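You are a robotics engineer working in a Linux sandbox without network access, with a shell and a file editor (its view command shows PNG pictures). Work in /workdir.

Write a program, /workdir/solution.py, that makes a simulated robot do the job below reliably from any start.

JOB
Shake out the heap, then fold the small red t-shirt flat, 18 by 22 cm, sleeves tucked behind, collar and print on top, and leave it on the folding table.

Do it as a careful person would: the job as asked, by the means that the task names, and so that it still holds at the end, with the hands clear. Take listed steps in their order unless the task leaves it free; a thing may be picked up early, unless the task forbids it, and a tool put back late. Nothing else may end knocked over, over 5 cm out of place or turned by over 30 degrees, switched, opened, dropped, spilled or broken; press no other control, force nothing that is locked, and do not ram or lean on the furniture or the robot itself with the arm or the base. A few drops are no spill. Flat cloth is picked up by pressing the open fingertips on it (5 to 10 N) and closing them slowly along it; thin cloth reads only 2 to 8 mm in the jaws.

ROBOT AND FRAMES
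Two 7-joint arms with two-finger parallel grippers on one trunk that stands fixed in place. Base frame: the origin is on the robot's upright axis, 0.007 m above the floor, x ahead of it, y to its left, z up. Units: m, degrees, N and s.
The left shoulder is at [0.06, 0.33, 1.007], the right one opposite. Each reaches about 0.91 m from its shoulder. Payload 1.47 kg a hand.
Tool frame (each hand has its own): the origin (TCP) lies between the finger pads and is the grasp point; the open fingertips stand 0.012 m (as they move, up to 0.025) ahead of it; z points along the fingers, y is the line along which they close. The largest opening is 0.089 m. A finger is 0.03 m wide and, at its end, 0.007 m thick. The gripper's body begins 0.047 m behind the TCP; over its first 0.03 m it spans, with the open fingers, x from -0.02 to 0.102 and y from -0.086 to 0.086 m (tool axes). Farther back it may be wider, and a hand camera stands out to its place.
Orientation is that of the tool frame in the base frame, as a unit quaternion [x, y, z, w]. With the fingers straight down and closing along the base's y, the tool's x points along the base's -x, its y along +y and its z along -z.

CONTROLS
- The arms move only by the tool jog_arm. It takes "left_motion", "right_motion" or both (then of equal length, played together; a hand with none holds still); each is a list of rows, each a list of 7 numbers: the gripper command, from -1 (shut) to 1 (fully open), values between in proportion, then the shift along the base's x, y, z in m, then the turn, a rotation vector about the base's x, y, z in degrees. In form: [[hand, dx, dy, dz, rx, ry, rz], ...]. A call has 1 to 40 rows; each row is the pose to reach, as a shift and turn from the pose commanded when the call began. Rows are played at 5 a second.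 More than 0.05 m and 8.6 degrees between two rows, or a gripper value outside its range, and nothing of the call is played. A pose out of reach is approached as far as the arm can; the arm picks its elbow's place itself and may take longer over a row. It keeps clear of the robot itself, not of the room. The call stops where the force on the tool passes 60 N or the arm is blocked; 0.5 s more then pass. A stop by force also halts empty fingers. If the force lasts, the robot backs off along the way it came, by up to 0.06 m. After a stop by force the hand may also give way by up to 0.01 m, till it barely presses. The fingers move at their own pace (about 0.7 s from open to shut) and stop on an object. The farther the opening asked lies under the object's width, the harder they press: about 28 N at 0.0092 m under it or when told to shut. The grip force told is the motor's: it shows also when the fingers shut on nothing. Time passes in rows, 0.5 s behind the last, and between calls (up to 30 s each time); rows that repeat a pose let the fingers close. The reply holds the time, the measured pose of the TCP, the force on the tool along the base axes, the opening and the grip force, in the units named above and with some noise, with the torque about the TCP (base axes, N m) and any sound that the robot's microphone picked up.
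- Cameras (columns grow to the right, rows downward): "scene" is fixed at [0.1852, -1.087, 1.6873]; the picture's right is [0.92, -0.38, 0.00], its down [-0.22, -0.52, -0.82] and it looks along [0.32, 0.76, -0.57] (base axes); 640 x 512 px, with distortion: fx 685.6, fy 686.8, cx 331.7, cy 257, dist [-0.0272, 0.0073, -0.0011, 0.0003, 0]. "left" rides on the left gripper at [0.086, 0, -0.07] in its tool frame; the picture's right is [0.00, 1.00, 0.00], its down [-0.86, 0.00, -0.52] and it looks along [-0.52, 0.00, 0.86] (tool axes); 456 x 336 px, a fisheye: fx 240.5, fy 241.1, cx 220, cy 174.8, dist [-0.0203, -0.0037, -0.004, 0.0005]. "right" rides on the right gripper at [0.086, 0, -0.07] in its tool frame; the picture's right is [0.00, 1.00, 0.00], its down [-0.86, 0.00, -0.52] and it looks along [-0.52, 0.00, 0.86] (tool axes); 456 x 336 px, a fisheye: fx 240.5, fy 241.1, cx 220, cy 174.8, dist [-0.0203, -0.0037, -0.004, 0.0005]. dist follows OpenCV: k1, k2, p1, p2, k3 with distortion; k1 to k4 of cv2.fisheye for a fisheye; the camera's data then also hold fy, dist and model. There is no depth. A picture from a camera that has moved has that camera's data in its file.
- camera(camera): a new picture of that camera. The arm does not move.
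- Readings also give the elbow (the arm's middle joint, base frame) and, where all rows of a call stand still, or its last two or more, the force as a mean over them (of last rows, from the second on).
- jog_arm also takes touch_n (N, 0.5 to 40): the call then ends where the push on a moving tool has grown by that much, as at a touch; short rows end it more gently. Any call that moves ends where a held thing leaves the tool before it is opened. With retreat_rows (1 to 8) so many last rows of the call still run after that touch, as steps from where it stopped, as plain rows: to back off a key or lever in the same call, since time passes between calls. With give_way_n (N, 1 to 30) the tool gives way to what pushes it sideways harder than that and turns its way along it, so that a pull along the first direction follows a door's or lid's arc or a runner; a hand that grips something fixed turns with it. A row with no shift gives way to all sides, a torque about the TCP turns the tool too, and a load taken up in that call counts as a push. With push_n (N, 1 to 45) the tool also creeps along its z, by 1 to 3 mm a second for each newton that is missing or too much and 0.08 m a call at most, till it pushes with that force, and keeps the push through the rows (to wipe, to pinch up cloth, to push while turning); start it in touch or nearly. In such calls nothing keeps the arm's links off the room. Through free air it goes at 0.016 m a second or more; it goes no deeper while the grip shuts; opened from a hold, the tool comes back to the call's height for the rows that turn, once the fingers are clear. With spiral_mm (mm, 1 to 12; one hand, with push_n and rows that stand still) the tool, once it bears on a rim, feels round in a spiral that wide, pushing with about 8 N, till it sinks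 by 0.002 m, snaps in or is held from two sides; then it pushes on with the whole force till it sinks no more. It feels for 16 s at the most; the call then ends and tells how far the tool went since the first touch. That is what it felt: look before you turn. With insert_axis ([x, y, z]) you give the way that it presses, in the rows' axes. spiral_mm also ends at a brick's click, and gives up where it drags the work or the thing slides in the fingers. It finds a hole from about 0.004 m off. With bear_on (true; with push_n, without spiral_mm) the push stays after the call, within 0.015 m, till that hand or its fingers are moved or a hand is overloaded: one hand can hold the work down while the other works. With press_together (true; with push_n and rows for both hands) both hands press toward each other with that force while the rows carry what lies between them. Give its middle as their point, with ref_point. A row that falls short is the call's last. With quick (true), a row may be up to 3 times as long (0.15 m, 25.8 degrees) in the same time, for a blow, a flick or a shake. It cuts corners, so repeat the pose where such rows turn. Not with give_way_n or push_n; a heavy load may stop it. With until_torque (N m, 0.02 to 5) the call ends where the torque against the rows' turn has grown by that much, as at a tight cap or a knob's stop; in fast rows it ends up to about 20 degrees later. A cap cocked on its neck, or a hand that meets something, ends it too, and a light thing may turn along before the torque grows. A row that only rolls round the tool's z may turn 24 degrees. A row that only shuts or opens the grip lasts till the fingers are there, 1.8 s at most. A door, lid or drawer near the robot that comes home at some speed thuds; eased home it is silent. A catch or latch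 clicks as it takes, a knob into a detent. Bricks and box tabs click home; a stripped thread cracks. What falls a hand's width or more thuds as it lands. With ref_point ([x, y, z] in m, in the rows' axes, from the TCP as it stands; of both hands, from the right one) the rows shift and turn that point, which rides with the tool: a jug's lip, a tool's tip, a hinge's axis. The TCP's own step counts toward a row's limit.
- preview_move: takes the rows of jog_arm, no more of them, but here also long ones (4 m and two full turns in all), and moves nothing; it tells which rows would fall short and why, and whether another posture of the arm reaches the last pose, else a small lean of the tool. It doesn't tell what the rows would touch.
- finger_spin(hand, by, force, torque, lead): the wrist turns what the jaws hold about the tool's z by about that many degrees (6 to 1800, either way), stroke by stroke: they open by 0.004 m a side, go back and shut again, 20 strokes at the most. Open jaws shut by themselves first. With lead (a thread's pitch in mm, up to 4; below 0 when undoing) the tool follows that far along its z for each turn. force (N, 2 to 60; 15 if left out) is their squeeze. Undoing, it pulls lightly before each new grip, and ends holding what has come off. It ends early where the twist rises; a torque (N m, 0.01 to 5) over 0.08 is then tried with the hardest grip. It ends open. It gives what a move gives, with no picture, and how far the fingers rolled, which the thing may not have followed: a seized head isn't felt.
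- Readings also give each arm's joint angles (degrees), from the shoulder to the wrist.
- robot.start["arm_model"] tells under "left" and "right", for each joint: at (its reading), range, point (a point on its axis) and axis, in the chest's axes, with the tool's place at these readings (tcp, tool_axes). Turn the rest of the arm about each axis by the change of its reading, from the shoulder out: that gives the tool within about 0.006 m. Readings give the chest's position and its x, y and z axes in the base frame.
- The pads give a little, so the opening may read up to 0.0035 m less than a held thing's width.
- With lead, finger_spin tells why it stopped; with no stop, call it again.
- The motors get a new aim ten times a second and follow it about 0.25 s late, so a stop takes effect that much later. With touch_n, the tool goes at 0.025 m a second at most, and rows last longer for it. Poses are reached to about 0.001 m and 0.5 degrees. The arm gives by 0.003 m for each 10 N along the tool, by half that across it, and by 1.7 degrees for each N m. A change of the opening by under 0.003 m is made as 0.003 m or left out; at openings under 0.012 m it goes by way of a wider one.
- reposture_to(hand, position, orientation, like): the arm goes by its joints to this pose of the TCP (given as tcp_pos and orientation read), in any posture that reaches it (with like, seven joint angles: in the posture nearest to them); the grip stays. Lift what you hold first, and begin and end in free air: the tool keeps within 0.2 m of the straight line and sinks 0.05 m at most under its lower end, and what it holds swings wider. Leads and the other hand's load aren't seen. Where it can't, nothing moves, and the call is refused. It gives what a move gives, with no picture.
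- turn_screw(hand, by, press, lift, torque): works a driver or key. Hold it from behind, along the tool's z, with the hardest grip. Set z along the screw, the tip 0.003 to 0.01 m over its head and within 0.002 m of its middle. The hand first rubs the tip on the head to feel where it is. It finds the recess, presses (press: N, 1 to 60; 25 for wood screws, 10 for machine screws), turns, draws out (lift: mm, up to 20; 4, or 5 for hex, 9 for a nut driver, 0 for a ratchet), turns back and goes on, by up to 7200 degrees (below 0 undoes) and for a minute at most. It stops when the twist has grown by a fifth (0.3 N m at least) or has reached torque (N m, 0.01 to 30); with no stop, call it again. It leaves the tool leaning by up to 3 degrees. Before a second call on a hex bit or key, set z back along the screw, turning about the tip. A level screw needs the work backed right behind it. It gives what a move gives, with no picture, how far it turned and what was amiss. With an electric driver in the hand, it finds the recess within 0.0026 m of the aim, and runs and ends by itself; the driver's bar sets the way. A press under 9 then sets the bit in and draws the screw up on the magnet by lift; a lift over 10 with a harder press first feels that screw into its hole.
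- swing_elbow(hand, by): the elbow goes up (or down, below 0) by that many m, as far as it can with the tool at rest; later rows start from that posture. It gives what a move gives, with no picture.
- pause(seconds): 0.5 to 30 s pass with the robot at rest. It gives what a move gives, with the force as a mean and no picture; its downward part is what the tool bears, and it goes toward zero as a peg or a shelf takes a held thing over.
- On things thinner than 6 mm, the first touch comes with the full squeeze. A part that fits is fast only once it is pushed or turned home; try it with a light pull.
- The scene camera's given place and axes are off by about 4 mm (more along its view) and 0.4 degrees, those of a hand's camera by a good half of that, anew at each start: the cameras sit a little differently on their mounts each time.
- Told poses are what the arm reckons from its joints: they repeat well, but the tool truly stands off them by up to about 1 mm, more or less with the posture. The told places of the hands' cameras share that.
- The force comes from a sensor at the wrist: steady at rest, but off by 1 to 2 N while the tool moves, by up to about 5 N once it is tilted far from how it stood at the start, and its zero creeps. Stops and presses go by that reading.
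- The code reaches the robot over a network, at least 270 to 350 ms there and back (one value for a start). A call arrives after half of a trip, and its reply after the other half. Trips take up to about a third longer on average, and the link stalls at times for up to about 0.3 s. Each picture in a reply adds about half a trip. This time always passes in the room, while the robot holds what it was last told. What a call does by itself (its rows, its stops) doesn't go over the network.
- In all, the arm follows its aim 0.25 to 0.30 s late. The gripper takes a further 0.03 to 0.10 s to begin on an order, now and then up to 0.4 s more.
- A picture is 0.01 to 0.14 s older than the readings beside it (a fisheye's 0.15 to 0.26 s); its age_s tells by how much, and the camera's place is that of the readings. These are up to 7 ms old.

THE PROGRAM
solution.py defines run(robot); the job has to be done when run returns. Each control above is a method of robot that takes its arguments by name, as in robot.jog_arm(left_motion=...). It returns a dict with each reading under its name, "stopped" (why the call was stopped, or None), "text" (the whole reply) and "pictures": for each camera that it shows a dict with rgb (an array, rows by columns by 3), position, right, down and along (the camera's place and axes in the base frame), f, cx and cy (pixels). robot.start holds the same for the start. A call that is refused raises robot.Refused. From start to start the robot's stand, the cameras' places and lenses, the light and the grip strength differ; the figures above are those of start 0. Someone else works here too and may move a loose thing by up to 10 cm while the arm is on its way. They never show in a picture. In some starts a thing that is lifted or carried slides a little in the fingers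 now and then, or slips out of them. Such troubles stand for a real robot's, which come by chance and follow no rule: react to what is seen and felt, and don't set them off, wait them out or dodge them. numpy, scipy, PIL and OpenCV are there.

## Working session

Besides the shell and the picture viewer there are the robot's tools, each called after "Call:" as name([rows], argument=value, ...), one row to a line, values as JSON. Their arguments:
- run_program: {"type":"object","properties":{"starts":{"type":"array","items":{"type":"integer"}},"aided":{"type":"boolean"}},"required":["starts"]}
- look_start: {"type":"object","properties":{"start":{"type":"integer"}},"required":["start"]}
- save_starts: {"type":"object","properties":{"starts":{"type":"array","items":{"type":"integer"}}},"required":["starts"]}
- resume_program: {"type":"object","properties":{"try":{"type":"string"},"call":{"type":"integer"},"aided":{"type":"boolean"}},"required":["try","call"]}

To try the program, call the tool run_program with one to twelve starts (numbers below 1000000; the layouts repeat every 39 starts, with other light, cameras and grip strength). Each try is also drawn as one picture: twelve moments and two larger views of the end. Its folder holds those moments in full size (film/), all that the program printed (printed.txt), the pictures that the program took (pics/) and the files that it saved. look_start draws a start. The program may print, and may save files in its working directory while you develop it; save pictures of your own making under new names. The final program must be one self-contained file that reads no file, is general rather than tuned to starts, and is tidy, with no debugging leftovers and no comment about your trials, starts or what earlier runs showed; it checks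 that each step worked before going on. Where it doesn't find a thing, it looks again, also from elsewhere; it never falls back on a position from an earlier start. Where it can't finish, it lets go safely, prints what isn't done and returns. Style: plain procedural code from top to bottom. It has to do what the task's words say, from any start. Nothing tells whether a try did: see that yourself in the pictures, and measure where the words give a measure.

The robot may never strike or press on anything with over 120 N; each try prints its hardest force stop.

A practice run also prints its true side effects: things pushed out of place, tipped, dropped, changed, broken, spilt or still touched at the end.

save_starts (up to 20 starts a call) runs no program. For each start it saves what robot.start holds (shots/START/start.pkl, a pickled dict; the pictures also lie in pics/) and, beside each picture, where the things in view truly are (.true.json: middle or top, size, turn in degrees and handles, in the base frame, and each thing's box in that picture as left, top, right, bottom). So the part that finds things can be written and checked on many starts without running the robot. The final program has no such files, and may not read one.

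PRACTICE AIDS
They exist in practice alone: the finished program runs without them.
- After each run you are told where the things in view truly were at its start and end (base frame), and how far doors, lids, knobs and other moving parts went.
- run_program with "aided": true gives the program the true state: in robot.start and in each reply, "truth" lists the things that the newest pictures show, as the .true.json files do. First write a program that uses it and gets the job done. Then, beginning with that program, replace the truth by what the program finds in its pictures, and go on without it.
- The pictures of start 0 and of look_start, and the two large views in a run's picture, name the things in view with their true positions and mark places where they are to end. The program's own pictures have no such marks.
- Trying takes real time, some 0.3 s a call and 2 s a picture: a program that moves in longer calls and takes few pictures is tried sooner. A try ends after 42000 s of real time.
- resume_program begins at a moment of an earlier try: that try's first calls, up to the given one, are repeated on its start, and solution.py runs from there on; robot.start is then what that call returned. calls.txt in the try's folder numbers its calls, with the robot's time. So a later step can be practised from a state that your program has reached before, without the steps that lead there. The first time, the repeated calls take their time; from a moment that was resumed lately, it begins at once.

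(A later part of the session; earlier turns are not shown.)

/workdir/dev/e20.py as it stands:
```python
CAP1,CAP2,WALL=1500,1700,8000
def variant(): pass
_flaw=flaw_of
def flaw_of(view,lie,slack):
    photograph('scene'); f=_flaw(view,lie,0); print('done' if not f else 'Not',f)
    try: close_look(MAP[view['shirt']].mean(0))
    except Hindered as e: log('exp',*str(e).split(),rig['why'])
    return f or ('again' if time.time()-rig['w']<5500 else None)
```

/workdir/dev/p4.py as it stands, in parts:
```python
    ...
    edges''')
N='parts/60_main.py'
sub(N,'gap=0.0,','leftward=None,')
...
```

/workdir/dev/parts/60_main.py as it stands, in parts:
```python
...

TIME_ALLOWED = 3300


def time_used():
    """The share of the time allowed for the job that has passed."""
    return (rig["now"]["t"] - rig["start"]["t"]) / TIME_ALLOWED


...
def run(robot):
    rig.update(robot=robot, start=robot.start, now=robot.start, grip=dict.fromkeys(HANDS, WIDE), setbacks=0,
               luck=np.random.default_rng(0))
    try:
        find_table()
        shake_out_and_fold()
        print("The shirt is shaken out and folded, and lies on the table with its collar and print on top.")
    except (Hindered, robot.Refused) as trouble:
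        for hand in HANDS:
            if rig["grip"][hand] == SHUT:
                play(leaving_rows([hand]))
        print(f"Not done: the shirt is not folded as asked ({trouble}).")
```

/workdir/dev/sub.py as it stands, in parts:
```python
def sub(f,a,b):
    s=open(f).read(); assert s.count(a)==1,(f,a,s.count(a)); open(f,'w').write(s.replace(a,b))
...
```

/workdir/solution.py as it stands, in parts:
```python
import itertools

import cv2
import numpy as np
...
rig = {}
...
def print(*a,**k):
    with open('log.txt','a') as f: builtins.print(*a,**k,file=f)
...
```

```bash
cd /workdir/dev; cat parts/20_vision.py parts/22_table.py parts/25_shirt.py
```

```text
# ---------------------------------------------------------------- pictures

CELL = 0.002
MAP_X, MAP_Y = np.arange(-0.30, 0.42, CELL), np.arange(-0.48, 0.64, CELL)
MAP = np.stack(np.meshgrid(MAP_X, MAP_Y, indexing="ij"), -1)
ON_TABLE = (MAP[..., 0] > FRONT) & (MAP[..., 0] < BACK) & (MAP[..., 1] > RIGHT)
UNDER_WARMER = (MAP[..., 0] > 0.06) & (MAP[..., 1] > 0.195)
OPEN_GRIPPER = np.array([
    [[-0.019, 0.040, -0.06], [0.019, 0.060, 0.016]], [[-0.019, -0.060, -0.06], [0.019, -0.040, 0.016]],
    [[-0.021, 0.045, -0.09], [0.021, 0.092, -0.022]], [[-0.021, -0.092, -0.09], [0.021, -0.045, -0.022]],
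    [[-0.04, -0.07, -0.2], [0.04, 0.07, -0.062]],
])


def project(picture, points):
    """Pixels of base-frame points, and which of them the picture covers."""
    rays = np.asarray(points, float) - picture["position"]
    x, y, z = rays @ picture["right"], rays @ picture["down"], rays @ picture["along"]
    k = picture.get("dist", np.zeros(5))
    if picture.get("model") == "fisheye":
        radius = np.hypot(x, y) + 1e-12
        angle = np.arctan2(radius, z)
        gain = angle * np.polyval([k[3], k[2], k[1], k[0], 1], angle ** 2) / radius
        u, v, covered = x * gain, y * gain, angle < 1.02
    else:
        x, y = x / np.maximum(z, 0.01), y / np.maximum(z, 0.01)
        square = x * x + y * y
        gain = np.polyval([k[4], k[1], k[0], 1], np.minimum(square, 2))
        u = x * gain + 2 * k[2] * x * y + k[3] * (square + 2 * x * x)
        v = y * gain + k[2] * (square + 2 * y * y) + 2 * k[3] * x * y
        covered = (z > 0.01) & (square < 2)
    u, v = picture["cx"] + picture["f"] * u, picture["cy"] + picture.get("fy", picture["f"]) * v
    rows, columns = picture["rgb"].shape[:2]
    return u, v, covered & (u > 1) & (u < columns - 2) & (v > 1) & (v < rows - 2)


def sample(picture, points):
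    u, v, covered = project(picture, points)
    return cv2.remap(picture["rgb"], u.astype(np.float32), v.astype(np.float32), cv2.INTER_LINEAR), covered


def behind_boxes(eye, points, boxes):
    rays = points - eye + 1e-9
    hidden = np.zeros(points.shape[:-1], bool)
    for low, high in boxes:
        one, two = (low - eye) / rays, (high - eye) / rays
        enter, leave = np.minimum(one, two).max(-1), np.maximum(one, two).min(-1)
        hidden |= (enter < leave) & (enter < 1) & (leave > 0)
    return hidden


def hidden_cells(camera, eye):
    """Cells of the map that furniture or the robot hide from a camera."""
    coarse = MAP[1::3, 1::3]
    points = np.dstack([coarse, np.full(coarse.shape[:2], 0.004)])
    hidden = behind_boxes(eye, points, FURNITURE[[1, 3]])
    rays, state = unit(points - eye), posture()
    for hand, arm in state.items():
        tcp, tool = arm["point"], arm["tool"]
        hidden |= behind_boxes((eye - tcp) @ tool, (points - tcp) @ tool, OPEN_GRIPPER)
        for ball in arm_balls(hand, arm["joints"])[:12 if hand == camera else None]:
            offset = ball[:3] - eye
            along = rays @ offset
            hidden |= (along > 0) & (offset @ offset - along ** 2 < (ball[3] + 0.015) ** 2)
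    return cv2.resize(hidden.astype(np.float32), MAP.shape[1::-1]) > 0


def top_view(camera, picture):
    """A picture redrawn on the table's plane, with the table's colour made neutral."""
    points = np.dstack([MAP, np.full(MAP.shape[:2], 0.004)])
    rgb, seen = sample(picture, points @ rig["axes"].T + rig["origin"])
    eye = to_table(picture["position"])
    seen &= ~hidden_cells(camera, eye)
    tone = np.log(cv2.GaussianBlur(rgb.astype(np.float32), (0, 0), 0.6) + 6)
    red = tone[..., 0] - tone[..., 1]
    if (seen & ON_TABLE).sum() > 500:
        bare = seen & ON_TABLE & (red < np.percentile(red[seen & ON_TABLE], 8) + 0.15)
        tone -= np.median(tone[bare], axis=0)
    return {"picture": picture, "tone": tone, "seen": seen}


def disc(radius):
    size = 2 * int(round(radius / CELL)) + 1
    return cv2.getStructuringElement(cv2.MORPH_ELLIPSE, (size, size))


def morph(mask, operation, radius):
    return cv2.morphologyEx(mask.astype(np.uint8), operation, disc(radius)) > 0


def cloth_cells(view):
    """Red cloth in a top view, with the print on it filled in."""
    tone, seen = view["tone"], view["seen"]
    red, yellow = tone[..., 0] - tone[..., 1], tone[..., 1] - tone[..., 2]
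    strong = seen & ON_TABLE & (red > 0.45)
    if strong.sum() < 100:
        return np.zeros_like(seen)
    cloth = seen & (red > 0.42 * np.median(red[strong])) & (ON_TABLE | (red > yellow + 0.2))
    cloth |= seen & (yellow > 0.6) & (MAP[..., 0] > FRONT + 0.012) & morph(cloth, cv2.MORPH_DILATE, 0.02)
    return ndimage.binary_fill_holes(morph(morph(cloth, cv2.MORPH_CLOSE, 0.004), cv2.MORPH_OPEN, 0.004))


def shirt_cells(view):
    """The largest patch of red cloth on the table."""
    labels, count = ndimage.label(cloth_cells(view))
    return labels == 1 + np.bincount(labels[ON_TABLE], minlength=count + 2)[1:].argmax()


def outline(mask):
    """The mask's rim in table coordinates, anticlockwise, a point every 4 mm."""
    rim = max(cv2.findContours(mask.astype(np.uint8), cv2.RETR_EXTERNAL, cv2.CHAIN_APPROX_NONE)[0], key=len)[:, 0]
    rim = ndimage.gaussian_filter1d(MAP[rim[:, 1], rim[:, 0]], 1.0, axis=0, mode="wrap")
    return evenly(rim, 0.004)


def evenly(polygon, step):
    closed = np.vstack([polygon, polygon[:1]])
    length = np.concatenate([[0], np.cumsum(np.linalg.norm(np.diff(closed, axis=0), axis=1))])
    stations = np.arange(0, length[-1], step)
    return np.column_stack([np.interp(stations, length, values) for values in closed.T])


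def corners_of(mask):
    """Convex corners of a mask: (point, inward direction, turn in degrees)."""
    rim = outline(mask)
    behind, ahead = unit(rim - np.roll(rim, 7, 0)), unit(np.roll(rim, -7, 0) - rim)
    bend = wrap(bearing(ahead.T) - bearing(behind.T))
    peaks = np.flatnonzero((bend == ndimage.maximum_filter1d(bend, 13, mode="wrap")) & (bend > 25))
    return [(rim[i], unit(ahead[i] - behind[i]), bend[i]) for i in peaks]


def cell_of(points):
    index = np.round((np.asarray(points) - MAP[0, 0]) / CELL).astype(int)
    return np.clip(index[..., 0], 0, len(MAP_X) - 1), np.clip(index[..., 1], 0, len(MAP_Y) - 1)


def local_shift(earlier, view, point):
    """How far the cloth round a point lies off its place in an earlier view, and the share that still differs."""
    mask, now = earlier["shirt"], cloth_cells(view)
    distance = np.linalg.norm(MAP - point, axis=-1)
    near = view["seen"] & earlier["seen"] & (distance < 0.06)
    if near.sum() < 500:
        return np.zeros(2), 0.0
    weight = np.exp(-(distance[near] / 0.035) ** 2)
    shifts = np.array(list(itertools.product(np.arange(-0.024, 0.025, CELL), repeat=2)))
    wrong = (mask[cell_of(MAP[near] - shifts[:, None])] != now[near]) @ weight / weight.sum()
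    best = np.argmin(wrong + np.linalg.norm(shifts, axis=1))
    return shifts[best], wrong[best]


def tip_shift(view, point):
    """The way from a point to the corner of cloth that was dragged off it, and 1 if there is none, else 0."""
    labels, inside = ndimage.label(cloth_cells(view))[0], morph(view["seen"], cv2.MORPH_ERODE, 0.012)
    tips = [(1000 * np.linalg.norm(corner - point) - bend, corner + 0.011 * inward - point)
            for label in np.flatnonzero(np.bincount(labels[ON_TABLE]) > 150)[1:]
            for corner, inward, bend in corners_of(labels == label)
            if inside[cell_of(corner)] and np.linalg.norm(corner - point) < 0.08]
    return (min(tips, key=lambda tip: tip[0])[1], 0) if tips else (np.zeros(2), 1)


def area_of(mask):
    return mask.sum() * CELL ** 2


# ---------------------------------------------------------------- finding the table

TABLE_EDGES = ((180, FRONT), (-90, RIGHT), (90, LEFT))  # the way each faces, and where it is


def level_view(picture, middle, half, z):
    """A square of the base frame's level plane at height z: its points, their tones, and which are in view."""
    steps = np.arange(-half, half, 2 * CELL)
    points = np.stack(np.meshgrid(middle[0] + steps, middle[1] + steps, indexing="ij"), -1)
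    rgb, seen = sample(picture, np.dstack([points, np.full(points.shape[:2], z)]))
    return points, np.log(cv2.GaussianBlur(rgb.astype(np.float32), (0, 0), 0.8) + 6), seen


def heap_place(pictures, z):
    """Where the cameras agree on red cloth, in the base frame; None if they see none."""
    votes = 0
    for picture in pictures:
        points, tone, seen = level_view(picture, (0.6, 0.0), 0.5, z)
        pixels = np.log(picture["rgb"].reshape(-1, 3) + 6.0)
        tone -= np.median(pixels[pixels[:, 1] >= np.percentile(pixels[:, 1], 70)], axis=0)
        red, yellow = tone[..., 0] - tone[..., 1], tone[..., 1] - tone[..., 2]
        votes = votes + cv2.GaussianBlur((seen & (red > 0.58) & (red > yellow + 0.1)).astype(np.float32), (0, 0), 15)
    return points.reshape(-1, 2)[votes.argmax()] if votes.max() > 0.4 else None


def top_rim(picture, heap, z):
    """The rim of the plain surface round the heap: rays to it per metre of drop, and its outward normals."""
    points, tone, seen = level_view(picture, heap, 0.7, z)
    slope = np.sqrt(np.mean(np.square(np.gradient(tone, axis=(0, 1))).sum(0), axis=-1))
    plain = morph(seen & (slope < 0.02), cv2.MORPH_OPEN, 0.006)
    close = plain & (np.linalg.norm(points - heap, axis=-1) < 0.3)
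    if close.sum() < 300:
        return np.empty((0, 2)), np.empty((0, 2))
    labels = ndimage.label(plain)[0]
    light = close & (tone[..., 1] > np.percentile(tone[close][:, 1], 80) - 0.3)
    off = tone - np.median(tone[light], axis=0)
    alike = close & (np.abs(off[..., 1]) < 0.15) & (np.ptp(off, axis=-1) < 0.06)
    top = np.isin(labels, np.flatnonzero(np.bincount(labels[alike]) > 150))
    uphill = np.stack(np.gradient(cv2.GaussianBlur(top.astype(np.float32), (0, 0), 3)), -1)
    rim = top & ~ndimage.binary_erosion(top) & morph(seen, cv2.MORPH_ERODE, 0.01)
    rim[[0, -1]] = rim[:, [0, -1]] = False
    normals, steps = -unit(uphill[rim]), np.arange(0, 4.1, 0.25)
    probes = np.argwhere(rim)[:, None] + steps[:, None] * normals[:, None]
    weights = ndimage.map_coordinates(slope, probes.T, order=1).T ** 4 + 1e-12
    edge = points[rim] + 2 * CELL * normals * (weights @ steps / weights.sum(1))[:, None]
    return (edge - picture["position"][:2]) / (picture["position"][2] - z), normals


def edge_votes(pictures, rims, heap, yaw, heights, edges, span):
    """For each height: the support for these edges of a table turned by `yaw`, and where they put the heap on it."""
    bins, votes = np.arange(*span, 0.004), 0
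    for (picture, (rays, normals)), (facing, place) in itertools.product(zip(pictures, rims), edges):
        way, eye = heading(yaw + facing), picture["position"]
        distances = (eye[:2] - heap) @ way + np.outer(eye[2] - heights, rays[normals @ way > 0.97] @ way)
        counts = [np.histogram(row, bins)[0] for row in place - np.sign(place) * distances]
        votes = votes + np.sqrt(ndimage.gaussian_filter1d(np.square(counts, dtype=float), 2.0, axis=1)) ** 0.7
    return votes.max(1), bins[votes.argmax(1)] + 0.002


def locate_table(pictures, heights, edges):
    """The table's turn and origin from its front edge and its ends, as the cameras see them; None if unclear."""
    heap = heap_place(pictures, heights.mean() + 0.03)
    if heap is None:
        return None
    rims, guesses = [top_rim(picture, heap, heights.mean()) for picture in pictures], []
    for yaw in range(-80, 81):
        front, ends = [edge_votes(pictures, rims, heap, yaw, heights, some, span)
                       for some, span in ((edges[:1], (-0.23, 0.15)), (edges[1:], (-0.27, 0.3)))]
        guesses += [(votes, yaw, *rest) for votes, *rest in zip(front[0] * ends[0], front[1], ends[1], heights)]
    guess = np.array(max(guesses)[1:])
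    for slack in (0.015, 0.008, 0.005, 0.005):
        slopes, misses, weights, support = [], [], [], np.zeros(2)
        for (picture, (rays, normals)), (facing, place) in itertools.product(zip(pictures, rims), edges):
            way, eye = heading(guess[0] + facing), picture["position"]
            rays, coarse = rays[normals @ way > 0.95], 1 if picture.get("model") == "fisheye" else 2.5
            points = eye[:2] + rays * (eye[2] - guess[3]) - heap
            miss = points @ way + guess[1:3] @ heading(facing) - abs(place)
            weight = np.exp(-(miss / slack / coarse) ** 2 / 2)
            slopes += [np.column_stack([-np.radians(points @ across(way)), np.tile(-heading(facing), (len(rays), 1)),
                                        rays @ way * (len(heights) > 1)])]
            misses, weights = misses + [miss], weights + [weight / (weight.sum() + 30) / coarse ** 2]
            support += np.abs(heading(facing)) * weights[-1].sum()
        slopes = np.vstack(slopes)
        weighted = slopes.T * np.concatenate(weights)
        guess += np.linalg.solve(weighted @ slopes + 1e-9 * np.eye(4), weighted @ np.concatenate(misses))
    return (guess[0], at(heap - spun(guess[1:3], guess[0]), guess[3])) if support.min() > 0.1 else None


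# ---------------------------------------------------------------- recognising the shirt

# The shirt's cut as it lies face down: x from the hem to the collar, y to the wearer's left.
LENGTH = 0.42
WIDTH, HEIGHT = 0.18, 0.22
HALF_CUT = {"hem": (0.0, 0.155), "armpit": (0.247, 0.152), "cuff": (0.233, 0.196), "sleeve": (0.315, 0.246),
            "shoulder": (0.378, 0.15), "collar": (LENGTH, 0.048), "neck": (0.404, 0.026)}
CUT = np.vstack([np.array(list(HALF_CUT.values())) * [1, -1], list(HALF_CUT.values())[::-1]])
STRIP = np.array([(0, -1), (0.4, -1), (LENGTH, -0.53), (LENGTH, 0.53), (0.4, 1), (0, 1)]) * [1, WIDTH / 2]
PRINT_MIDDLE, PRINT_SIZE = np.array([0.287, 0.0]), np.array([0.115, 0.135])


def normals_of(rim):
    return -across(unit(np.roll(rim, -2, 0) - np.roll(rim, 2, 0)).T).T


def pattern_of(*polygons):
    rims = [evenly(polygon, 0.004) for polygon in polygons]
    return cKDTree(np.vstack(rims)), np.vstack([normals_of(rim) for rim in rims])


SPREAD, PARTLY_FOLDED = pattern_of(CUT), pattern_of(CUT, STRIP)


def spun(points, degrees):
    return np.asarray(points) @ np.array([heading(degrees), heading(degrees + 90)])


def placed(lie, points):
    """Where points of the cut are on the table when the shirt lies so."""
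    return lie["hem"] + lie["size"] * spun(points, lie["angle"])


def on_cut(lie, points):
    return spun(points - lie["hem"], -lie["angle"]) / lie["size"]


def cells_within(polygon):
    corners = np.round((polygon - MAP[0, 0]) / CELL).astype(np.int32)[:, ::-1]
    return cv2.fillPoly(np.zeros(MAP.shape[:2], np.uint8), [corners], 1) > 0


def print_cells(view):
    """Cells of the shirt that show the white lettering or the yellow car."""
    green, inner = view["tone"][..., 1], morph(view["shirt"], cv2.MORPH_ERODE, 0.006) & view["seen"]
    return inner & (green > 0.45 * np.median(green[view["shirt"]]))


def likely_lies(rim, weight, pattern, angles):
    """Placements of the cut that many stretches of a rim vote for."""
    normals, lies = normals_of(rim), []
    for angle in angles:
        mine, its = np.nonzero(normals @ spun(pattern[1], angle).T > 0.95)
        cells = np.round((rim[mine] - spun(pattern[0].data[its] - [0.24, 0], angle)) / 0.005).astype(int)
        low = cells.min(0)
        votes = np.zeros(cells.max(0) - low + 1, np.float32)
        np.add.at(votes, tuple((cells - low).T), weight[mine])
        votes = cv2.GaussianBlur(votes, (0, 0), 1.3)
        middle = (np.unravel_index(votes.argmax(), votes.shape) + low) * 0.005
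        lies.append((votes.max(), {"hem": middle - 0.24 * heading(angle), "angle": angle, "size": 1.0}))
    return [lie for _, lie in sorted(lies, key=lambda option: -option[0])[:36]]


def agreement(lie, rim, pattern, slack):
    """For each rim point: how well it lies on the cut's rim, how far outside that it is, and the normal there."""
    points = on_cut(lie, rim)
    nearest = pattern[0].query(points)[1]
    offset, normals = points - pattern[0].data[nearest], pattern[1][nearest]
    aligned = np.clip(((normals_of(points) * normals).sum(1) - 0.75) / 0.2, 0, 1)
    return aligned * np.exp(-(offset ** 2).sum(1) / (2 * slack ** 2)), (offset * normals).sum(1), normals


def refined(lie, rim, weight, pattern):
    """The lie shifted, turned and sized to fit the rim closely."""
    for slack in (0.012, 0.01, 0.008, 0.006, 0.006):
        match, outside, normals = agreement(lie, rim, pattern, slack)
        points = on_cut(lie, rim)
        slopes = np.column_stack([normals, (across(points.T).T * normals).sum(1), (points * normals).sum(1)])
        weighted = slopes.T * match * weight
        step = np.linalg.solve(weighted @ slopes + np.diag([0.3, 0.3, 0.02, 0.6]),
                               weighted @ outside + [0, 0, 0, 0.6 * (1 - lie["size"])])
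        lie = {"hem": placed(lie, step[:2]), "angle": lie["angle"] + np.degrees(step[2]),
               "size": float(np.clip(lie["size"] + step[3], 0.93, 1.07))}
    return lie


def recognise(view, leftward=None):
    """How the shirt's flat part lies: place, turn and size, which face is up, and how sure that is.

    `leftward` (-1 to 1) tells how far the collar should point to the left after the last throw, if that is known."""
    rim = outline(view["shirt"])
    weight = np.interp(rim[:, 0], [FRONT + 0.03, FRONT + 0.07], [0.25, 1.0])
    printed, best = print_cells(view), None
    for lie in likely_lies(rim, weight, SPREAD, range(0, 360, 5)):
        lie = refined(lie, rim, weight, SPREAD)
        match = agreement(lie, rim, SPREAD, 0.007)[0]
        run = ndimage.uniform_filter1d(match, 25, mode="wrap")
        stray = view["shirt"] & ~morph(cells_within(placed(lie, CUT)), cv2.MORPH_DILATE, 0.012)
        zone = cells_within(placed(lie, PRINT_MIDDLE + 0.58 * PRINT_SIZE * [(1, 1), (-1, 1), (-1, -1), (1, -1)]))
        shown, astray = (printed & zone).sum() * CELL ** 2, (printed & ~zone).sum() * CELL ** 2
        score = 0.004 * (match * run) @ weight - 12 * stray.sum() * CELL ** 2 + 40 * shown - 20 * astray
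        if leftward is not None:
            score -= 0.4 * max(abs(heading(lie["angle"])[1] - leftward) - 0.35, 0)
        if best is None or score > best["score"]:
            best = {**lie, "score": score, "face_up": shown > 0.0002, "rim": rim, "match": match}
    collar_turned_down = abs(wrap(best["angle"])) > 140 and np.percentile(on_cut(best, rim)[:, 0], 97) < 0.295
    return {**best, "face_up": best["face_up"] != collar_turned_down,
            "sure": bool(best["score"] > 0.33 and area_of(view["shirt"]) > 0.062)}


def tracked(view, earlier):
    """How the partly folded shirt lies, given roughly how it should; None if it has lost its shape."""
    rim = outline(view["shirt"])
    weight = np.ones(len(rim))
    guesses = [earlier] + likely_lies(rim, weight, PARTLY_FOLDED, earlier["angle"] + np.arange(-30, 31, 5))
    lies = [refined(lie, rim, weight, PARTLY_FOLDED) for lie in guesses]
    scores = [agreement(lie, rim, PARTLY_FOLDED, 0.014)[0].mean()
              - min(np.linalg.norm(lie["hem"] - earlier["hem"]), 0.06) for lie in lies]
    log("tracked", max(scores), lies[np.argmax(scores)])
    return lies[np.argmax(scores)] if max(scores) > 0.35 else None
```

```bash
cd /workdir/dev; python3 - <<'E'
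from sub import *
sub(M,'import itertools\n','import itertools\nimport time\n')
sub('parts/60_main.py','''TIME_ALLOWED = 3300
''','''ROBOT_TIME, REAL_TIME = 3600, 30000
''')
sub('parts/60_main.py','''    """The share of the time allowed for the job that has passed."""
    return (rig["now"]["t"] - rig["start"]["t"]) / TIME_ALLOWED''','''    """The share of the time allowed for the job that has passed, by the robot's clock or by the real one."""
    return max((rig["now"]["t"] - rig["start"]["t"]) / ROBOT_TIME, (time.time() - rig["began"]) / REAL_TIME)''')
sub('parts/60_main.py','''luck=np.random.default_rng(0))''','''began=time.time(), luck=np.random.default_rng(0))''')
E
cat > strip.py <<'E'
"""builds the clean solution.py from the parts"""
import glob,re,ast,sys
src=''.join(open(f).read() for f in sorted(glob.glob('parts/[1-8]*.py')))
lines=[l for l in src.split('\n') if not re.match(r'\s*(if strokes: )?log\(|\s*rig\["why"\] =',l)]
src='\n'.join(lines); tree=ast.parse(src)
assert '"why"' not in src and not re.search(r'(?<!np\.)\blog\(',src)
out=sys.argv[1] if len(sys.argv)>1 else '/workdir/solution.py'
open(out,'w').write(src)
names=[n.name for n in tree.body if isinstance(n,(ast.FunctionDef,ast.ClassDef))]+[x.id for n in tree.body if isinstance(n,ast.Assign) for t in n.targets for x in ast.walk(t) if isinstance(x,ast.Name)]
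print('unused',[n for n in names if len(re.findall(r'\b'+n+r'\b',src))<2])
import builtins
for f in tree.body:
    if isinstance(f,ast.FunctionDef):
        st={x.id for x in ast.walk(f) if isinstance(x,ast.Name) and isinstance(x.ctx,ast.Store)}|{a.arg for a in ast.walk(f) if isinstance(a,ast.arg)}|{x.name for x in ast.walk(f) if isinstance(x,(ast.FunctionDef,ast.ExceptHandler)) and x is not f}
        ld={x.id for x in ast.walk(f) if isinstance(x,ast.Name) and isinstance(x.ctx,ast.Load)}
        un=st-ld-{'_',None}; und=ld-st-set(names)-set(dir(builtins))-{'np','cv2','itertools','time','ndimage','cKDTree','Rotation'}
        if un or und: print(f.name,'unused',un,'undefined',und)
print(len(lines),'lines; long:',[i+1 for i,l in enumerate(lines) if len(l)>124])
E
python3 strip.py /tmp/clean.py; grep -n "at fault" parts/*.py | cut -c1-150; python3 mk.py ew.py; ./wt.sh 3 0; python3 mk.py e20.py
```

```text
unused []
tug_spot unused {'lie'} undefined set()
1722 lines; long: [937, 1391, 1610]
parts/10_motion.py:237:    After a failure, rig["at fault"] names the hands that it was due to."""
parts/10_motion.py:258:                joints, rig["at fault"] = follow(hand, state[hand]["joints"], point, tool, spare), [hand]
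parts/10_motion.py:270:                rig["at fault"] = HANDS
parts/30_handling.py:197:        blamed = [tool * (np.nan if rig["at fault"] == [OTHER[hand]] and len(tools) == 2 else 1) for hand, tool in tools.item
0 222s |.18 1s |.18 1s |.43 ?? |.74 HlTl* |.92 HlHrs |.92 Fr |.71 Fr |.47 . . SW |.47 S.010 |.24 |.24 rect 0.173 0.209 0.957 89.120 0.009 -0.007 done None The shirt is shaken out and folded, and lies on the table wi
3 243s |.16 1s |.21 1s |.39 1s |.4 ?? |.65 |.65 HlHr |.86 HlHrs |.86 Fl |.66 Fl |.46 . . . SW |.47 S.010 |.25 |.25 rect 0.177 0.214 0.940 82.360 0.000 -0.011 done None The shirt is shaken out and folded, and lies on the table wi
```

Call:
run_program(starts=[163,176,146,128,117,132,151,125,122,148,141,127], aided=true)

```text
start 163: the program ran to its end; ended at 486 s after 213 calls; force stops 0; side effects: none; picture: runs/030_start163/film.png
truly, at the start (base frame, m): folding table top [0.439, -0.487, 0.859], turned -129.0 degrees; small red t-shirt middle [0.354, -0.385, 0.889], its own corners (two of the hem, then the upper outer ends) [[0.425, -0.422, 0.86], [0.356, -0.397, 0.86], [0.31, -0.337, 0.86], [0.343, -0.482, 0.86]], the middle of its top edge [0.265, -0.35, 0.855], 19% lying open; guest towel middle [0.492, 0.269, 1.11], its own corners [[0.365, 0.358, 0.938], [0.605, 0.164, 0.94], [0.618, 0.182, 0.971], [0.384, 0.369, 0.972]], 5% lying open; towel warmer switch middle [0.677, -0.333, 0.893], turned to -7.0 degrees (shut -7.0, open 7.0); towel warmer door middle [0.771, -0.217, 1.058], turned to 0.0 degrees (shut 0.0, open 110.0); towel warmer plug middle [0.81, -0.661, 1.059], turned -129.0 degrees
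truly, at the end (base frame, m): folding table top [0.439, -0.487, 0.859], turned -129.0 degrees; small red t-shirt middle [0.351, -0.507, 0.863], its own corners (two of the hem, then the upper outer ends) [[0.57, -0.353, 0.862], [0.373, -0.294, 0.88], [0.137, -0.561, 0.871], [0.528, -0.706, 0.861]], the middle of its top edge [0.266, -0.68, 0.861], 87% lying open; guest towel middle [0.492, 0.269, 1.11], its own corners [[0.365, 0.358, 0.938], [0.605, 0.164, 0.94], [0.618, 0.182, 0.971], [0.384, 0.369, 0.972]], 5% lying open
truly, parts that move: towel warmer switch turns from -7 (shut) to 7 (open) degrees: -7 at the start, -7 to -7 on the way, -7 at the end; towel warmer door turns from 0 (shut) to 110 (open) degrees: 0 at the start, 0 to 0 on the way, 0 at the end; tumble dryer water tank slides from 0 (shut) to 200 (open) mm: 0 at the start, 0 to 0 on the way, 0 at the end

start 176: the program ran to its end; ended at 486 s after 224 calls; force stops 0; side effects: none; picture: runs/030_start176/film.png
truly, at the start (base frame, m): small red t-shirt middle [0.349, -0.425, 0.89], its own corners (two of the hem, then the upper outer ends) [[0.298, -0.368, 0.859], [0.331, -0.432, 0.859], [0.373, -0.465, 0.859], [0.368, -0.334, 0.859]], the middle of its top edge [0.4, -0.41, 0.861], 20% lying open; guest towel middle [0.493, 0.247, 1.109], its own corners [[0.373, 0.345, 0.937], [0.598, 0.134, 0.939], [0.613, 0.15, 0.969], [0.393, 0.354, 0.971]], 5% lying open; towel warmer switch middle [0.633, -0.367, 0.892], turned to -7.0 degrees (shut -7.0, open 7.0); towel warmer door middle [0.736, -0.259, 1.056], turned to 0.0 degrees (shut 0.0, open 110.0)
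truly, at the end (base frame, m): folding table top [0.384, -0.503, 0.857], turned -133.0 degrees; small red t-shirt middle [0.278, -0.5, 0.87], its own corners (two of the hem, then the upper outer ends) [[0.292, -0.523, 0.871], [0.426, -0.305, 0.869], [0.212, -0.432, 0.858], [0.265, -0.738, 0.862]], the middle of its top edge [0.166, -0.569, 0.862], 49% lying open; guest towel middle [0.493, 0.247, 1.109], its own corners [[0.373, 0.345, 0.937], [0.598, 0.134, 0.939], [0.613, 0.15, 0.969], [0.393, 0.354, 0.971]], 5% lying open
truly, parts that move: towel warmer switch turns from -7 (shut) to 7 (open) degrees: -7 at the start, -7 to -7 on the way, -7 at the end; towel warmer door turns from 0 (shut) to 110 (open) degrees: 0 at the start, 0 to 0 on the way, 0 at the end; tumble dryer water tank slides from 0 (shut) to 200 (open) mm: 0 at the start, 0 to 0 on the way, 0 at the end

start 146: the program ran to its end; ended at 467 s after 193 calls; force stops 0; side effects: none; picture: runs/030_start146/film.png
truly, at the start (base frame, m): folding table top [0.393, -0.515, 0.843], turned -133.0 degrees; small red t-shirt middle [0.364, -0.421, 0.867], its own corners (two of the hem, then the upper outer ends) [[0.424, -0.404, 0.845], [0.405, -0.429, 0.872], [0.356, -0.467, 0.852], [0.466, -0.358, 0.844]], the middle of its top edge [0.407, -0.481, 0.862], 23% lying open; guest towel middle [0.498, 0.235, 1.095], its own corners [[0.378, 0.334, 0.922], [0.603, 0.123, 0.925], [0.618, 0.14, 0.955], [0.397, 0.343, 0.957]], 5% lying open; towel warmer switch middle [0.641, -0.378, 0.877], turned to -7.0 degrees (shut -7.0, open 7.0); towel warmer door middle [0.743, -0.269, 1.042], turned to 0.0 degrees (shut 0.0, open 110.0); towel warmer plug middle [0.752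, -0.714, 1.043], turned -133.0 degrees
truly, at the end (base frame, m): folding table top [0.393, -0.515, 0.843], turned -133.0 degrees; small red t-shirt middle [0.291, -0.466, 0.858], its own corners (two of the hem, then the upper outer ends) [[0.442, -0.327, 0.845], [0.372, -0.328, 0.861], [0.245, -0.537, 0.844], [0.263, -0.566, 0.858]], the middle of its top edge [0.147, -0.608, 0.846], 41% lying open; guest towel middle [0.498, 0.235, 1.095], its own corners [[0.378, 0.334, 0.922], [0.603, 0.123, 0.925], [0.618, 0.14, 0.955], [0.397, 0.343, 0.957]], 5% lying open
truly, parts that move: towel warmer switch turns from -7 (shut) to 7 (open) degrees: -7 at the start, -7 to -7 on the way, -7 at the end; towel warmer door turns from 0 (shut) to 110 (open) degrees: 0 at the start, 0 to 0 on the way, 0 at the end; tumble dryer water tank slides from 0 (shut) to 200 (open) mm: 0 at the start, 0 to 0 on the way, 0 at the end

start 128: the program ran to its end; ended at 558 s after 236 calls; force stops 0; side effects: none; picture: runs/030_start128/film.png
truly, at the start (base frame, m): folding table top [0.611, -0.363, 0.844], turned -139.0 degrees; small red t-shirt middle [0.579, -0.236, 0.873], its own corners (two of the hem, then the upper outer ends) [[0.523, -0.213, 0.846], [0.561, -0.236, 0.846], [0.538, -0.351, 0.846], [0.618, -0.126, 0.845]], the middle of its top edge [0.61, -0.23, 0.849], 22% lying open
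truly, at the end (base frame, m): folding table top [0.611, -0.363, 0.844], turned -139.0 degrees; small red t-shirt middle [0.528, -0.399, 0.853], its own corners (two of the hem, then the upper outer ends) [[0.392, -0.381, 0.857], [0.631, -0.212, 0.848], [0.758, -0.398, 0.845], [0.469, -0.536, 0.86]], the middle of its top edge [0.589, -0.565, 0.846], 65% lying open
truly, parts that move: tumble dryer water tank slides from 0 (shut) to 200 (open) mm: 0 at the start, 0 to 0 on the way, 0 at the end; towel warmer door turns from 0 (shut) to 110 (open) degrees: 0 at the start, 0 to 0 on the way, 0 at the end; towel warmer switch turns from -7 (shut) to 7 (open) degrees: -7 at the start, -7 to -7 on the way, -7 at the end; tumble dryer program dial turns from 0 (shut) to 315 (open) degrees: 0 at the start, 0 to 0 on the way, 0 at the end

start 117: the program ran to its end; ended at 537 s after 223 calls; force stops 0; side effects: none; picture: runs/030_start117/film.png
truly, at the start (base frame, m): small red t-shirt middle [0.578, -0.111, 0.872], its own corners (two of the hem, then the upper outer ends) [[0.639, -0.105, 0.848], [0.558, -0.133, 0.883], [0.514, 0.0, 0.847], [0.651, -0.165, 0.847]], the middle of its top edge [0.537, -0.113, 0.855], 21% lying open; towel warmer switch middle [0.725, 0.154, 0.88], turned to -7.0 degrees (shut -7.0, open 7.0); towel warmer door middle [0.726, 0.303, 1.045], turned to 0.0 degrees (shut 0.0, open 110.0)
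truly, at the end (base frame, m): folding table top [0.634, -0.115, 0.846], turned -91.0 degrees; small red t-shirt middle [0.645, -0.209, 0.85], its own corners (two of the hem, then the upper outer ends) [[0.48, -0.068, 0.869], [0.475, -0.369, 0.867], [0.749, -0.447, 0.854], [0.752, 0.033, 0.855]], the middle of its top edge [0.838, -0.206, 0.851], 90% lying open; guest towel middle [0.206, 0.51, 1.098], its own corners [[0.051, 0.501, 0.925], [0.359, 0.498, 0.928], [0.359, 0.521, 0.958], [0.059, 0.521, 0.96]], 5% lying open; towel warmer door middle [0.726, 0.303, 1.045], turned to 0.0 degrees (shut 0.0, open 110.0)
truly, parts that move: towel warmer switch turns from -7 (shut) to 7 (open) degrees: -7 at the start, -7 to -7 on the way, -7 at the end; towel warmer door turns from 0 (shut) to 110 (open) degrees: 0 at the start, 0 to 0 on the way, 0 at the end; tumble dryer water tank slides from 0 (shut) to 200 (open) mm: 0 at the start, 0 to 0 on the way, 0 at the end; tumble dryer program dial turns from 0 (shut) to 315 (open) degrees: 0 at the start, 0 to 0 on the way, 0 at the end

start 132: the program ran to its end; ended at 546 s after 225 calls; force stops 0; side effects: none; picture: runs/030_start132/film.png
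truly, at the start (base frame, m): small red t-shirt middle [0.533, -0.045, 0.894], its own corners (two of the hem, then the upper outer ends) [[0.473, -0.049, 0.86], [0.529, -0.042, 0.86], [0.563, -0.151, 0.86], [0.478, 0.029, 0.86]], the middle of its top edge [0.593, -0.056, 0.873], 17% lying open; towel warmer door middle [0.703, 0.341, 1.058], turned to 0.0 degrees (shut 0.0, open 110.0); guest towel middle [0.173, 0.523, 1.111], its own corners [[0.019, 0.507, 0.938], [0.327, 0.519, 0.941], [0.326, 0.541, 0.971], [0.026, 0.527, 0.972]], 5% lying open; towel warmer switch middle [0.709, 0.192, 0.893], turned to -7.0 degrees (shut -7.0, open 7.0)
truly, at the end (base frame, m): folding table top [0.63, -0.081, 0.859], turned -88.0 degrees; small red t-shirt middle [0.664, -0.208, 0.863], its own corners (two of the hem, then the upper outer ends) [[0.491, -0.358, 0.891], [0.482, -0.061, 0.878], [0.77, 0.034, 0.862], [0.767, -0.445, 0.853]], the middle of its top edge [0.864, -0.208, 0.86], 92% lying open; guest towel middle [0.173, 0.523, 1.111], its own corners [[0.019, 0.507, 0.938], [0.327, 0.519, 0.941], [0.326, 0.541, 0.971], [0.026, 0.527, 0.972]], 5% lying open; towel warmer door middle [0.703, 0.341, 1.058], turned to 0.0 degrees (shut 0.0, open 110.0)
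truly, parts that move: towel warmer door turns from 0 (shut) to 110 (open) degrees: 0 at the start, 0 to 0 on the way, 0 at the end; towel warmer switch turns from -7 (shut) to 7 (open) degrees: -7 at the start, -7 to -7 on the way, -7 at the end; tumble dryer water tank slides from 0 (shut) to 200 (open) mm: 0 at the start, 0 to 0 on the way, 0 at the end; tumble dryer program dial turns from 0 (shut) to 315 (open) degrees: 0 at the start, 0 to 0 on the way, 0 at the end

start 151: the program ran to its end; ended at 599 s after 260 calls; force stops 0; side effects: none; picture: runs/030_start151/film.png
truly, at the start (base frame, m): folding table top [0.633, -0.105, 0.862], turned -90.0 degrees; small red t-shirt middle [0.549, -0.066, 0.889], its own corners (two of the hem, then the upper outer ends) [[0.532, -0.095, 0.863], [0.58, -0.073, 0.866], [0.649, -0.144, 0.876], [0.509, -0.008, 0.863]], the middle of its top edge [0.648, -0.081, 0.868], 22% lying open; towel warmer door middle [0.717, 0.314, 1.061], turned to 0.0 degrees (shut 0.0, open 110.0); guest towel middle [0.193, 0.511, 1.114], its own corners [[0.038, 0.498, 0.941], [0.346, 0.502, 0.944], [0.346, 0.524, 0.974], [0.046, 0.519, 0.975]], 5% lying open
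truly, at the end (base frame, m): folding table top [0.633, -0.105, 0.862], turned -90.0 degrees; small red t-shirt middle [0.584, -0.18, 0.871], its own corners (two of the hem, then the upper outer ends) [[0.623, -0.017, 0.883], [0.654, -0.039, 0.868], [0.542, -0.27, 0.883], [0.606, -0.283, 0.882]], the middle of its top edge [0.537, -0.368, 0.864], 45% lying open; guest towel middle [0.193, 0.511, 1.114], its own corners [[0.038, 0.498, 0.941], [0.346, 0.502, 0.944], [0.346, 0.524, 0.974], [0.046, 0.519, 0.975]], 5% lying open; towel warmer door middle [0.717, 0.314, 1.061], turned to 0.0 degrees (shut 0.0, open 110.0)
truly, parts that move: towel warmer door turns from 0 (shut) to 110 (open) degrees: 0 at the start, 0 to 0 on the way, 0 at the end; towel warmer switch turns from -7 (shut) to 7 (open) degrees: -7 at the start, -7 to -7 on the way, -7 at the end; tumble dryer water tank slides from 0 (shut) to 200 (open) mm: 0 at the start, 0 to 0 on the way, 0 at the end; tumble dryer program dial turns from 0 (shut) to 315 (open) degrees: 0 at the start, 0 to 0 on the way, 0 at the end

start 125: the program ran to its end; ended at 548 s after 233 calls; force stops 0; side effects: none; picture: runs/030_start125/film.png
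truly, at the start (base frame, m): folding table top [0.64, -0.172, 0.855], turned -95.0 degrees; small red t-shirt middle [0.554, -0.071, 0.882], its own corners (two of the hem, then the upper outer ends) [[0.514, -0.005, 0.874], [0.557, -0.041, 0.9], [0.533, -0.176, 0.859], [0.48, -0.001, 0.856]], the middle of its top edge [0.526, -0.044, 0.856], 20% lying open; guest towel middle [0.261, 0.484, 1.107], its own corners [[0.106, 0.486, 0.934], [0.413, 0.46, 0.937], [0.414, 0.483, 0.967], [0.115, 0.505, 0.968]], 5% lying open; towel warmer door middle [0.764, 0.238, 1.054], turned to 0.0 degrees (shut 0.0, open 110.0)
truly, at the end (base frame, m): folding table top [0.64, -0.172, 0.855], turned -95.0 degrees; small red t-shirt middle [0.546, -0.244, 0.87], its own corners (two of the hem, then the upper outer ends) [[0.596, 0.025, 0.872], [0.625, -0.244, 0.881], [0.58, -0.39, 0.856], [0.532, -0.32, 0.892]], the middle of its top edge [0.502, -0.321, 0.856], 35% lying open; guest towel middle [0.261, 0.484, 1.107], its own corners [[0.106, 0.486, 0.934], [0.413, 0.46, 0.937], [0.414, 0.483, 0.967], [0.115, 0.505, 0.968]], 5% lying open; towel warmer door middle [0.764, 0.238, 1.054], turned to 0.0 degrees (shut 0.0, open 110.0)
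truly, parts that move: towel warmer door turns from 0 (shut) to 110 (open) degrees: 0 at the start, 0 to 0 on the way, 0 at the end; towel warmer switch turns from -7 (shut) to 7 (open) degrees: -7 at the start, -7 to -7 on the way, -7 at the end; tumble dryer water tank slides from 0 (shut) to 200 (open) mm: 0 at the start, 0 to 0 on the way, 0 at the end; tumble dryer program dial turns from 0 (shut) to 315 (open) degrees: 0 at the start, 0 to 0 on the way, 0 at the end

start 122: the program ran to its end; ended at 621 s after 253 calls; force stops 0; side effects: none; picture: runs/030_start122/film.png
truly, at the start (base frame, m): small red t-shirt middle [0.521, 0.316, 0.887], its own corners (two of the hem, then the upper outer ends) [[0.502, 0.327, 0.856], [0.509, 0.281, 0.857], [0.541, 0.376, 0.856], [0.444, 0.286, 0.856]], the middle of its top edge [0.493, 0.383, 0.862], 19% lying open; towel warmer door middle [0.376, 0.703, 1.054], turned to 0.0 degrees (shut 0.0, open 110.0); towel warmer switch middle [0.473, 0.59, 0.889], turned to -7.0 degrees (shut -7.0, open 7.0)
truly, at the end (base frame, m): folding table top [0.581, 0.327, 0.855], turned -50.0 degrees; small red t-shirt middle [0.563, 0.242, 0.865], its own corners (two of the hem, then the upper outer ends) [[0.755, 0.153, 0.864], [0.69, 0.113, 0.868], [0.434, 0.29, 0.866], [0.458, 0.279, 0.87]], the middle of its top edge [0.428, 0.375, 0.857], 46% lying open
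truly, parts that move: towel warmer door turns from 0 (shut) to 110 (open) degrees: 0 at the start, 0 to 0 on the way, 0 at the end; towel warmer switch turns from -7 (shut) to 7 (open) degrees: -7 at the start, -7 to -7 on the way, -7 at the end; tumble dryer water tank slides from 0 (shut) to 200 (open) mm: 0 at the start, 0 to 0 on the way, 0 at the end; tumble dryer program dial turns from 0 (shut) to 315 (open) degrees: 0 at the start, 0 to 0 on the way, 0 at the end

start 148: the program ran to its end; ended at 495 s after 202 calls; force stops 0; side effects: none; picture: runs/030_start148/film.png
truly, at the start (base frame, m): folding table top [0.53, 0.377, 0.861], turned -43.0 degrees; small red t-shirt middle [0.442, 0.349, 0.893], its own corners (two of the hem, then the upper outer ends) [[0.468, 0.384, 0.863], [0.454, 0.365, 0.863], [0.368, 0.313, 0.862], [0.519, 0.374, 0.862]], the middle of its top edge [0.453, 0.302, 0.87], 19% lying open; towel warmer door middle [0.284, 0.727, 1.06], turned to 0.0 degrees (shut 0.0, open 110.0); towel warmer switch middle [0.393, 0.626, 0.895], turned to -7.0 degrees (shut -7.0, open 7.0)
truly, at the end (base frame, m): folding table top [0.53, 0.377, 0.861], turned -43.0 degrees; small red t-shirt middle [0.581, 0.209, 0.883], its own corners (two of the hem, then the upper outer ends) [[0.505, 0.315, 0.864], [0.638, 0.219, 0.867], [0.593, 0.253, 0.896], [0.467, 0.234, 0.862]], the middle of its top edge [0.558, 0.286, 0.875], 27% lying open
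truly, parts that move: towel warmer door turns from 0 (shut) to 110 (open) degrees: 0 at the start, 0 to 0 on the way, 0 at the end; towel warmer switch turns from -7 (shut) to 7 (open) degrees: -7 at the start, -7 to -7 on the way, -7 at the end; tumble dryer water tank slides from 0 (shut) to 200 (open) mm: 0 at the start, 0 to 0 on the way, 0 at the end; tumble dryer program dial turns from 0 (shut) to 315 (open) degrees: 0 at the start, 0 to 0 on the way, 0 at the end

start 141: the program ran to its end; ended at 499 s after 215 calls; force stops 0; side effects: none; picture: runs/030_start141/film.png
truly, at the start (base frame, m): folding table top [0.483, 0.404, 0.846], turned -40.0 degrees; small red t-shirt middle [0.452, 0.32, 0.88], its own corners (two of the hem, then the upper outer ends) [[0.429, 0.247, 0.848], [0.462, 0.29, 0.848], [0.547, 0.305, 0.847], [0.401, 0.279, 0.847]], the middle of its top edge [0.472, 0.378, 0.853], 18% lying open; towel warmer door middle [0.218, 0.74, 1.045], turned to 0.0 degrees (shut 0.0, open 110.0); towel warmer switch middle [0.332, 0.645, 0.88], turned to -7.0 degrees (shut -7.0, open 7.0)
truly, at the end (base frame, m): folding table top [0.483, 0.404, 0.846], turned -40.0 degrees; small red t-shirt middle [0.568, 0.365, 0.851], its own corners (two of the hem, then the upper outer ends) [[0.516, 0.156, 0.879], [0.312, 0.299, 0.848], [0.535, 0.547, 0.863], [0.792, 0.31, 0.847]], the middle of its top edge [0.705, 0.515, 0.848], 90% lying open; towel warmer door middle [0.218, 0.74, 1.045], turned to 0.0 degrees (shut 0.0, open 110.0)
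truly, parts that move: towel warmer door turns from 0 (shut) to 110 (open) degrees: 0 at the start, 0 to 0 on the way, 0 at the end; towel warmer switch turns from -7 (shut) to 7 (open) degrees: -7 at the start, -7 to -7 on the way, -7 at the end; tumble dryer water tank slides from 0 (shut) to 200 (open) mm: 0 at the start, 0 to 0 on the way, 0 at the end; tumble dryer program dial turns from 0 (shut) to 315 (open) degrees: 0 at the start, 0 to 0 on the way, 0 at the end

start 127: the program ran to its end; ended at 542 s after 232 calls; force stops 0; side effects: none; picture: runs/030_start127/film.png
truly, at the start (base frame, m): folding table top [0.536, 0.378, 0.861], turned -46.0 degrees; small red t-shirt middle [0.439, 0.365, 0.893], its own corners (two of the hem, then the upper outer ends) [[0.437, 0.315, 0.863], [0.411, 0.36, 0.883], [0.508, 0.317, 0.863], [0.35, 0.355, 0.862]], the middle of its top edge [0.514, 0.419, 0.866], 18% lying open; towel warmer door middle [0.307, 0.739, 1.06], turned to 0.0 degrees (shut 0.0, open 110.0); towel warmer switch middle [0.411, 0.632, 0.895], turned to -7.0 degrees (shut -7.0, open 7.0); towel warmer plug middle [0.752, 0.727, 1.061], turned -46.0 degrees; towel warmer cord middle [0.713, 0.725, 0.923]
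truly, at the end (base frame, m): folding table top [0.536, 0.378, 0.861], turned -46.0 degrees; small red t-shirt middle [0.649, 0.259, 0.872], its own corners (two of the hem, then the upper outer ends) [[0.48, 0.126, 0.88], [0.441, 0.168, 0.86], [0.752, 0.327, 0.893], [0.737, 0.312, 0.88]], the middle of its top edge [0.783, 0.408, 0.863], 44% lying open; towel warmer switch middle [0.411, 0.632, 0.895], turned to -7.0 degrees (shut -7.0, open 7.0); towel warmer door middle [0.307, 0.739, 1.06], turned to 0.0 degrees (shut 0.0, open 110.0)
truly, parts that move: towel warmer door turns from 0 (shut) to 110 (open) degrees: 0 at the start, 0 to 0 on the way, 0 at the end; towel warmer switch turns from -7 (shut) to 7 (open) degrees: -7 at the start, -7 to -7 on the way, -7 at the end; tumble dryer water tank slides from 0 (shut) to 200 (open) mm: 0 at the start, 0 to 0 on the way, 0 at the end; tumble dryer program dial turns from 0 (shut) to 315 (open) degrees: 0 at the start, 0 to 0 on the way, 0 at the end
```

```bash
cd /workdir/dev; python3 brief.py ../runs/030_start*; grep -H "leant\|STOPPED\|Traceback" ../runs/030_start*/log.txt | cut -c1-220; for d in ../runs/030_start*; do echo -n "$(grep -o '^[0-9]*s/[0-9]*' $d/log.txt | tail -1) "; done
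```

```text
117 536s |.21 |.21 1s |.41 1s |.4 ?? |.62 SlTr* |.72 -HrHl |.91 Fr |.69 Fr |.48 Fr |.46 . . SW |.46 S.010 |.27 |.27 rect 0.190 0.217 0.885 79.800 0.010 0.007 done None !<again (right room [-0.018, 0.121, 0.127])> |.27 1s |.41 ?? |.4 |.41 1s |.38 ?? |.66 SrTl* |.68 -HrHl |.9 CAP
122 620s |.19 |.19 1s |.34 ?? |.66 |.68 HrCr |.82 |.83 HlHr |.92 Fl |.71 Fl |.47 Fl |.43 Fl |.42 . . SW |.42 S.010 |.25 |.26 rect 0.182 0.218 0.875 88.880 0.014 -0.001 done None !<again (right reach [-0.248, -0.314, 0.295])> |.26 1s |.39 ?? |.46 ??* |.81 HlHr |.89 Fl |.69 Fl |.52 Fl |.5 Fl |.44 . . SW |.46 CAP
125 547s |.2 |.2 1s |.21 1s |.38 ?? |.69 AlCr* |.69 --HrHl |.9 HlHrs |.89 Fr |.72 Fr |.5 Fr |.44 Fr |.42 . . . SW |.42 . S.010 |.24 |.25 rect 0.195 0.209 0.797 74.200 0.004 0.009 Not the fold is lopsided !<the fold is lopsided (right room [0.016, 0.167, 0.> |.25 1s STOPPED stopped in row 4 (right hand): the held thing left t !<was stopped trying to lift the shirt (right room [> |.26 1s |.24 1s |.42 ?? short landing 0.004 |.31 |.32 1s |.35 CAP
127 539s |.18 |.18 1s |.35 ?? |.41 ??* |.42 1s |.38 ?? |.53 TrHr* |.8 ?l?r |.74 HlHr |.77 HlHr STOPPED stopped in row 4 (left hand): the held thing left th !<was stopped trying to lift the shirt (left reach [> |.56 1s |.27 1s |.35 ?? |.52 |.53 Tr?r |.81 HlHr* |.9 Fl |.69 Fl |.53 Fl |.44 CAP
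128 555s |.22 |.22 1s |.36 ?? |.82 TlHl* |.89 Fr |.72 Fr |.53 Fr |.44 . S.010 |.23 |.25 rect 0.177 0.211 0.848 64.160 0.017 0.003 done None !<again (arms [0.008, -0.322, 0.055])> |.25 1s |.25 1s |.43 TlTr short landing 0.011 |.4 1s |.33 ?? |.66 |.67 HlTls |.87 HlHr |.72 1s |.44 HrAr |.65 CAP
132 545s |.17 |.17 1s |.46 -----TrTl |.63 |.63 -SrTl |.73 HrHl |.85 HrTrs |.92 Fr |.7 Fr |.48 Fr |.37 . . SW |.38 . S.010 |.21 |.22 rect 0.150 0.233 0.831 87.280 0.008 0.009 Not the fold is off size, 15 by 23 cm !<the fold is off size, 15 by 23 cm (arms [0.041, 0.> |.22 1s |.38 ?? |.49 ??* |.7 HlHr |.79 HlHr |.92 CAP
141 494s |.18 |.18 1s |.35 ?? |.63 |.65 HrCr |.87 HrTr* |.92 Fl |.75 Fl |.54 Fl |.51 . S.010 |.29 |.3 rect 0.195 0.234 0.900 98.440 0.016 0.011 done None !<again (left reach [0.015, 0.061, 0.05])> |.3 1s |.25 1s |.4 ??s |.41 ??* |.81 HrSr |.84 HlHrs |.9 CAP
146 466s |.23 |.23 1s |.33 1s |.39 ?? |.64 ClCr* |.66 1s |.4 ?? |.62 HlTl* |.73 ?l?r |.57 1s |.32 ?? |.43 ??* |.51 1s |.4 ?? |.45 |.45 1s |.41 CAP
148 494s |.19 |.19 1s |.39 ?? |.7 Cr?r* |.53 TlHl |.39 ??* |.38 1s |.36 ?? |.77 |.79 HrTr |.89 Fl |.66 Fl |.54 Fl |.43 . S.010 |.22 |.25 rect 0.181 0.244 0.788 86.720 0.017 0.002 Not the fold is off size, 18 by 24 cm !<the fold is off size, 18 by 24 cm (arms [-0.032, -> |.25 1s STOPPED stopped in row 4 (left hand): the held thing left th !<was stopped trying to lift the shirt (arms [-0.032> |.25 1s |.27 CAP
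151 596s |.22 |.22 1s |.43 ?? |.86 |.86 HlHr |.94 Fr |.76 Fr |.52 Fr |.48 . . SW |.5 . S.010 |.26 |.26 rect 0.186 0.225 0.897 97.800 0.001 0.011 done None !<again (arms [0.09, 0.131, 0.088])> |.26 1s |.36 ?? |.44 ??* |.47 1s |.52 ?? |.66 HlTl* |.9 HlHrs |.85 Fr |.66 Fr |.49 Fr |.46 Fr |.45 . . SW |.45 CAP
163 483s |.19 |.19 1s |.32 1s |.4 ?? |.43 ??* |.56 HlTl |.64 ?lTr |.48 ?lTl* |.38 1s |.44 TrTl |.48 1s |.38 ?? |.85 TlTr* |.83 1s |.53 HlTr |.55 ??* |.87 CAP
176 486s |.2 |.2 1s |.41 ?? |.56 SrCl* |.76 1s |.43 ?? |.49 ??* |.57 1s |.37 ?? |.58 SlTr* short landing 0.010 |.6 1s |.48 HlTr |.55 HlTl* |.72 ?l?r STOPPED stopped in row 4 (left hand): the held thing left th !<lost hold of the cloth (left room [0.025, 0.185, 0> |.32 ?? |.33 |.35 1s |.49 CAP
../runs/030_start125/log.txt:  STOPPED stopped in row 4 (right hand): the held thing left the tool; the commanded pose is now the measured one
../runs/030_start127/log.txt:  STOPPED stopped in row 4 (left hand): the held thing left the tool; the commanded pose is now the measured one
../runs/030_start148/log.txt:  STOPPED stopped in row 4 (left hand): the held thing left the tool; the commanded pose is now the measured one
../runs/030_start176/log.txt:  STOPPED stopped in row 4 (left hand): the held thing left the tool; the commanded pose is now the measured one
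534s/8345 616s/8780 545s/8049 536s/8522 553s/8191 543s/8660 492s/8116 464s/8051 492s/8037 594s/8851 481s/8645 484s/8179 
```

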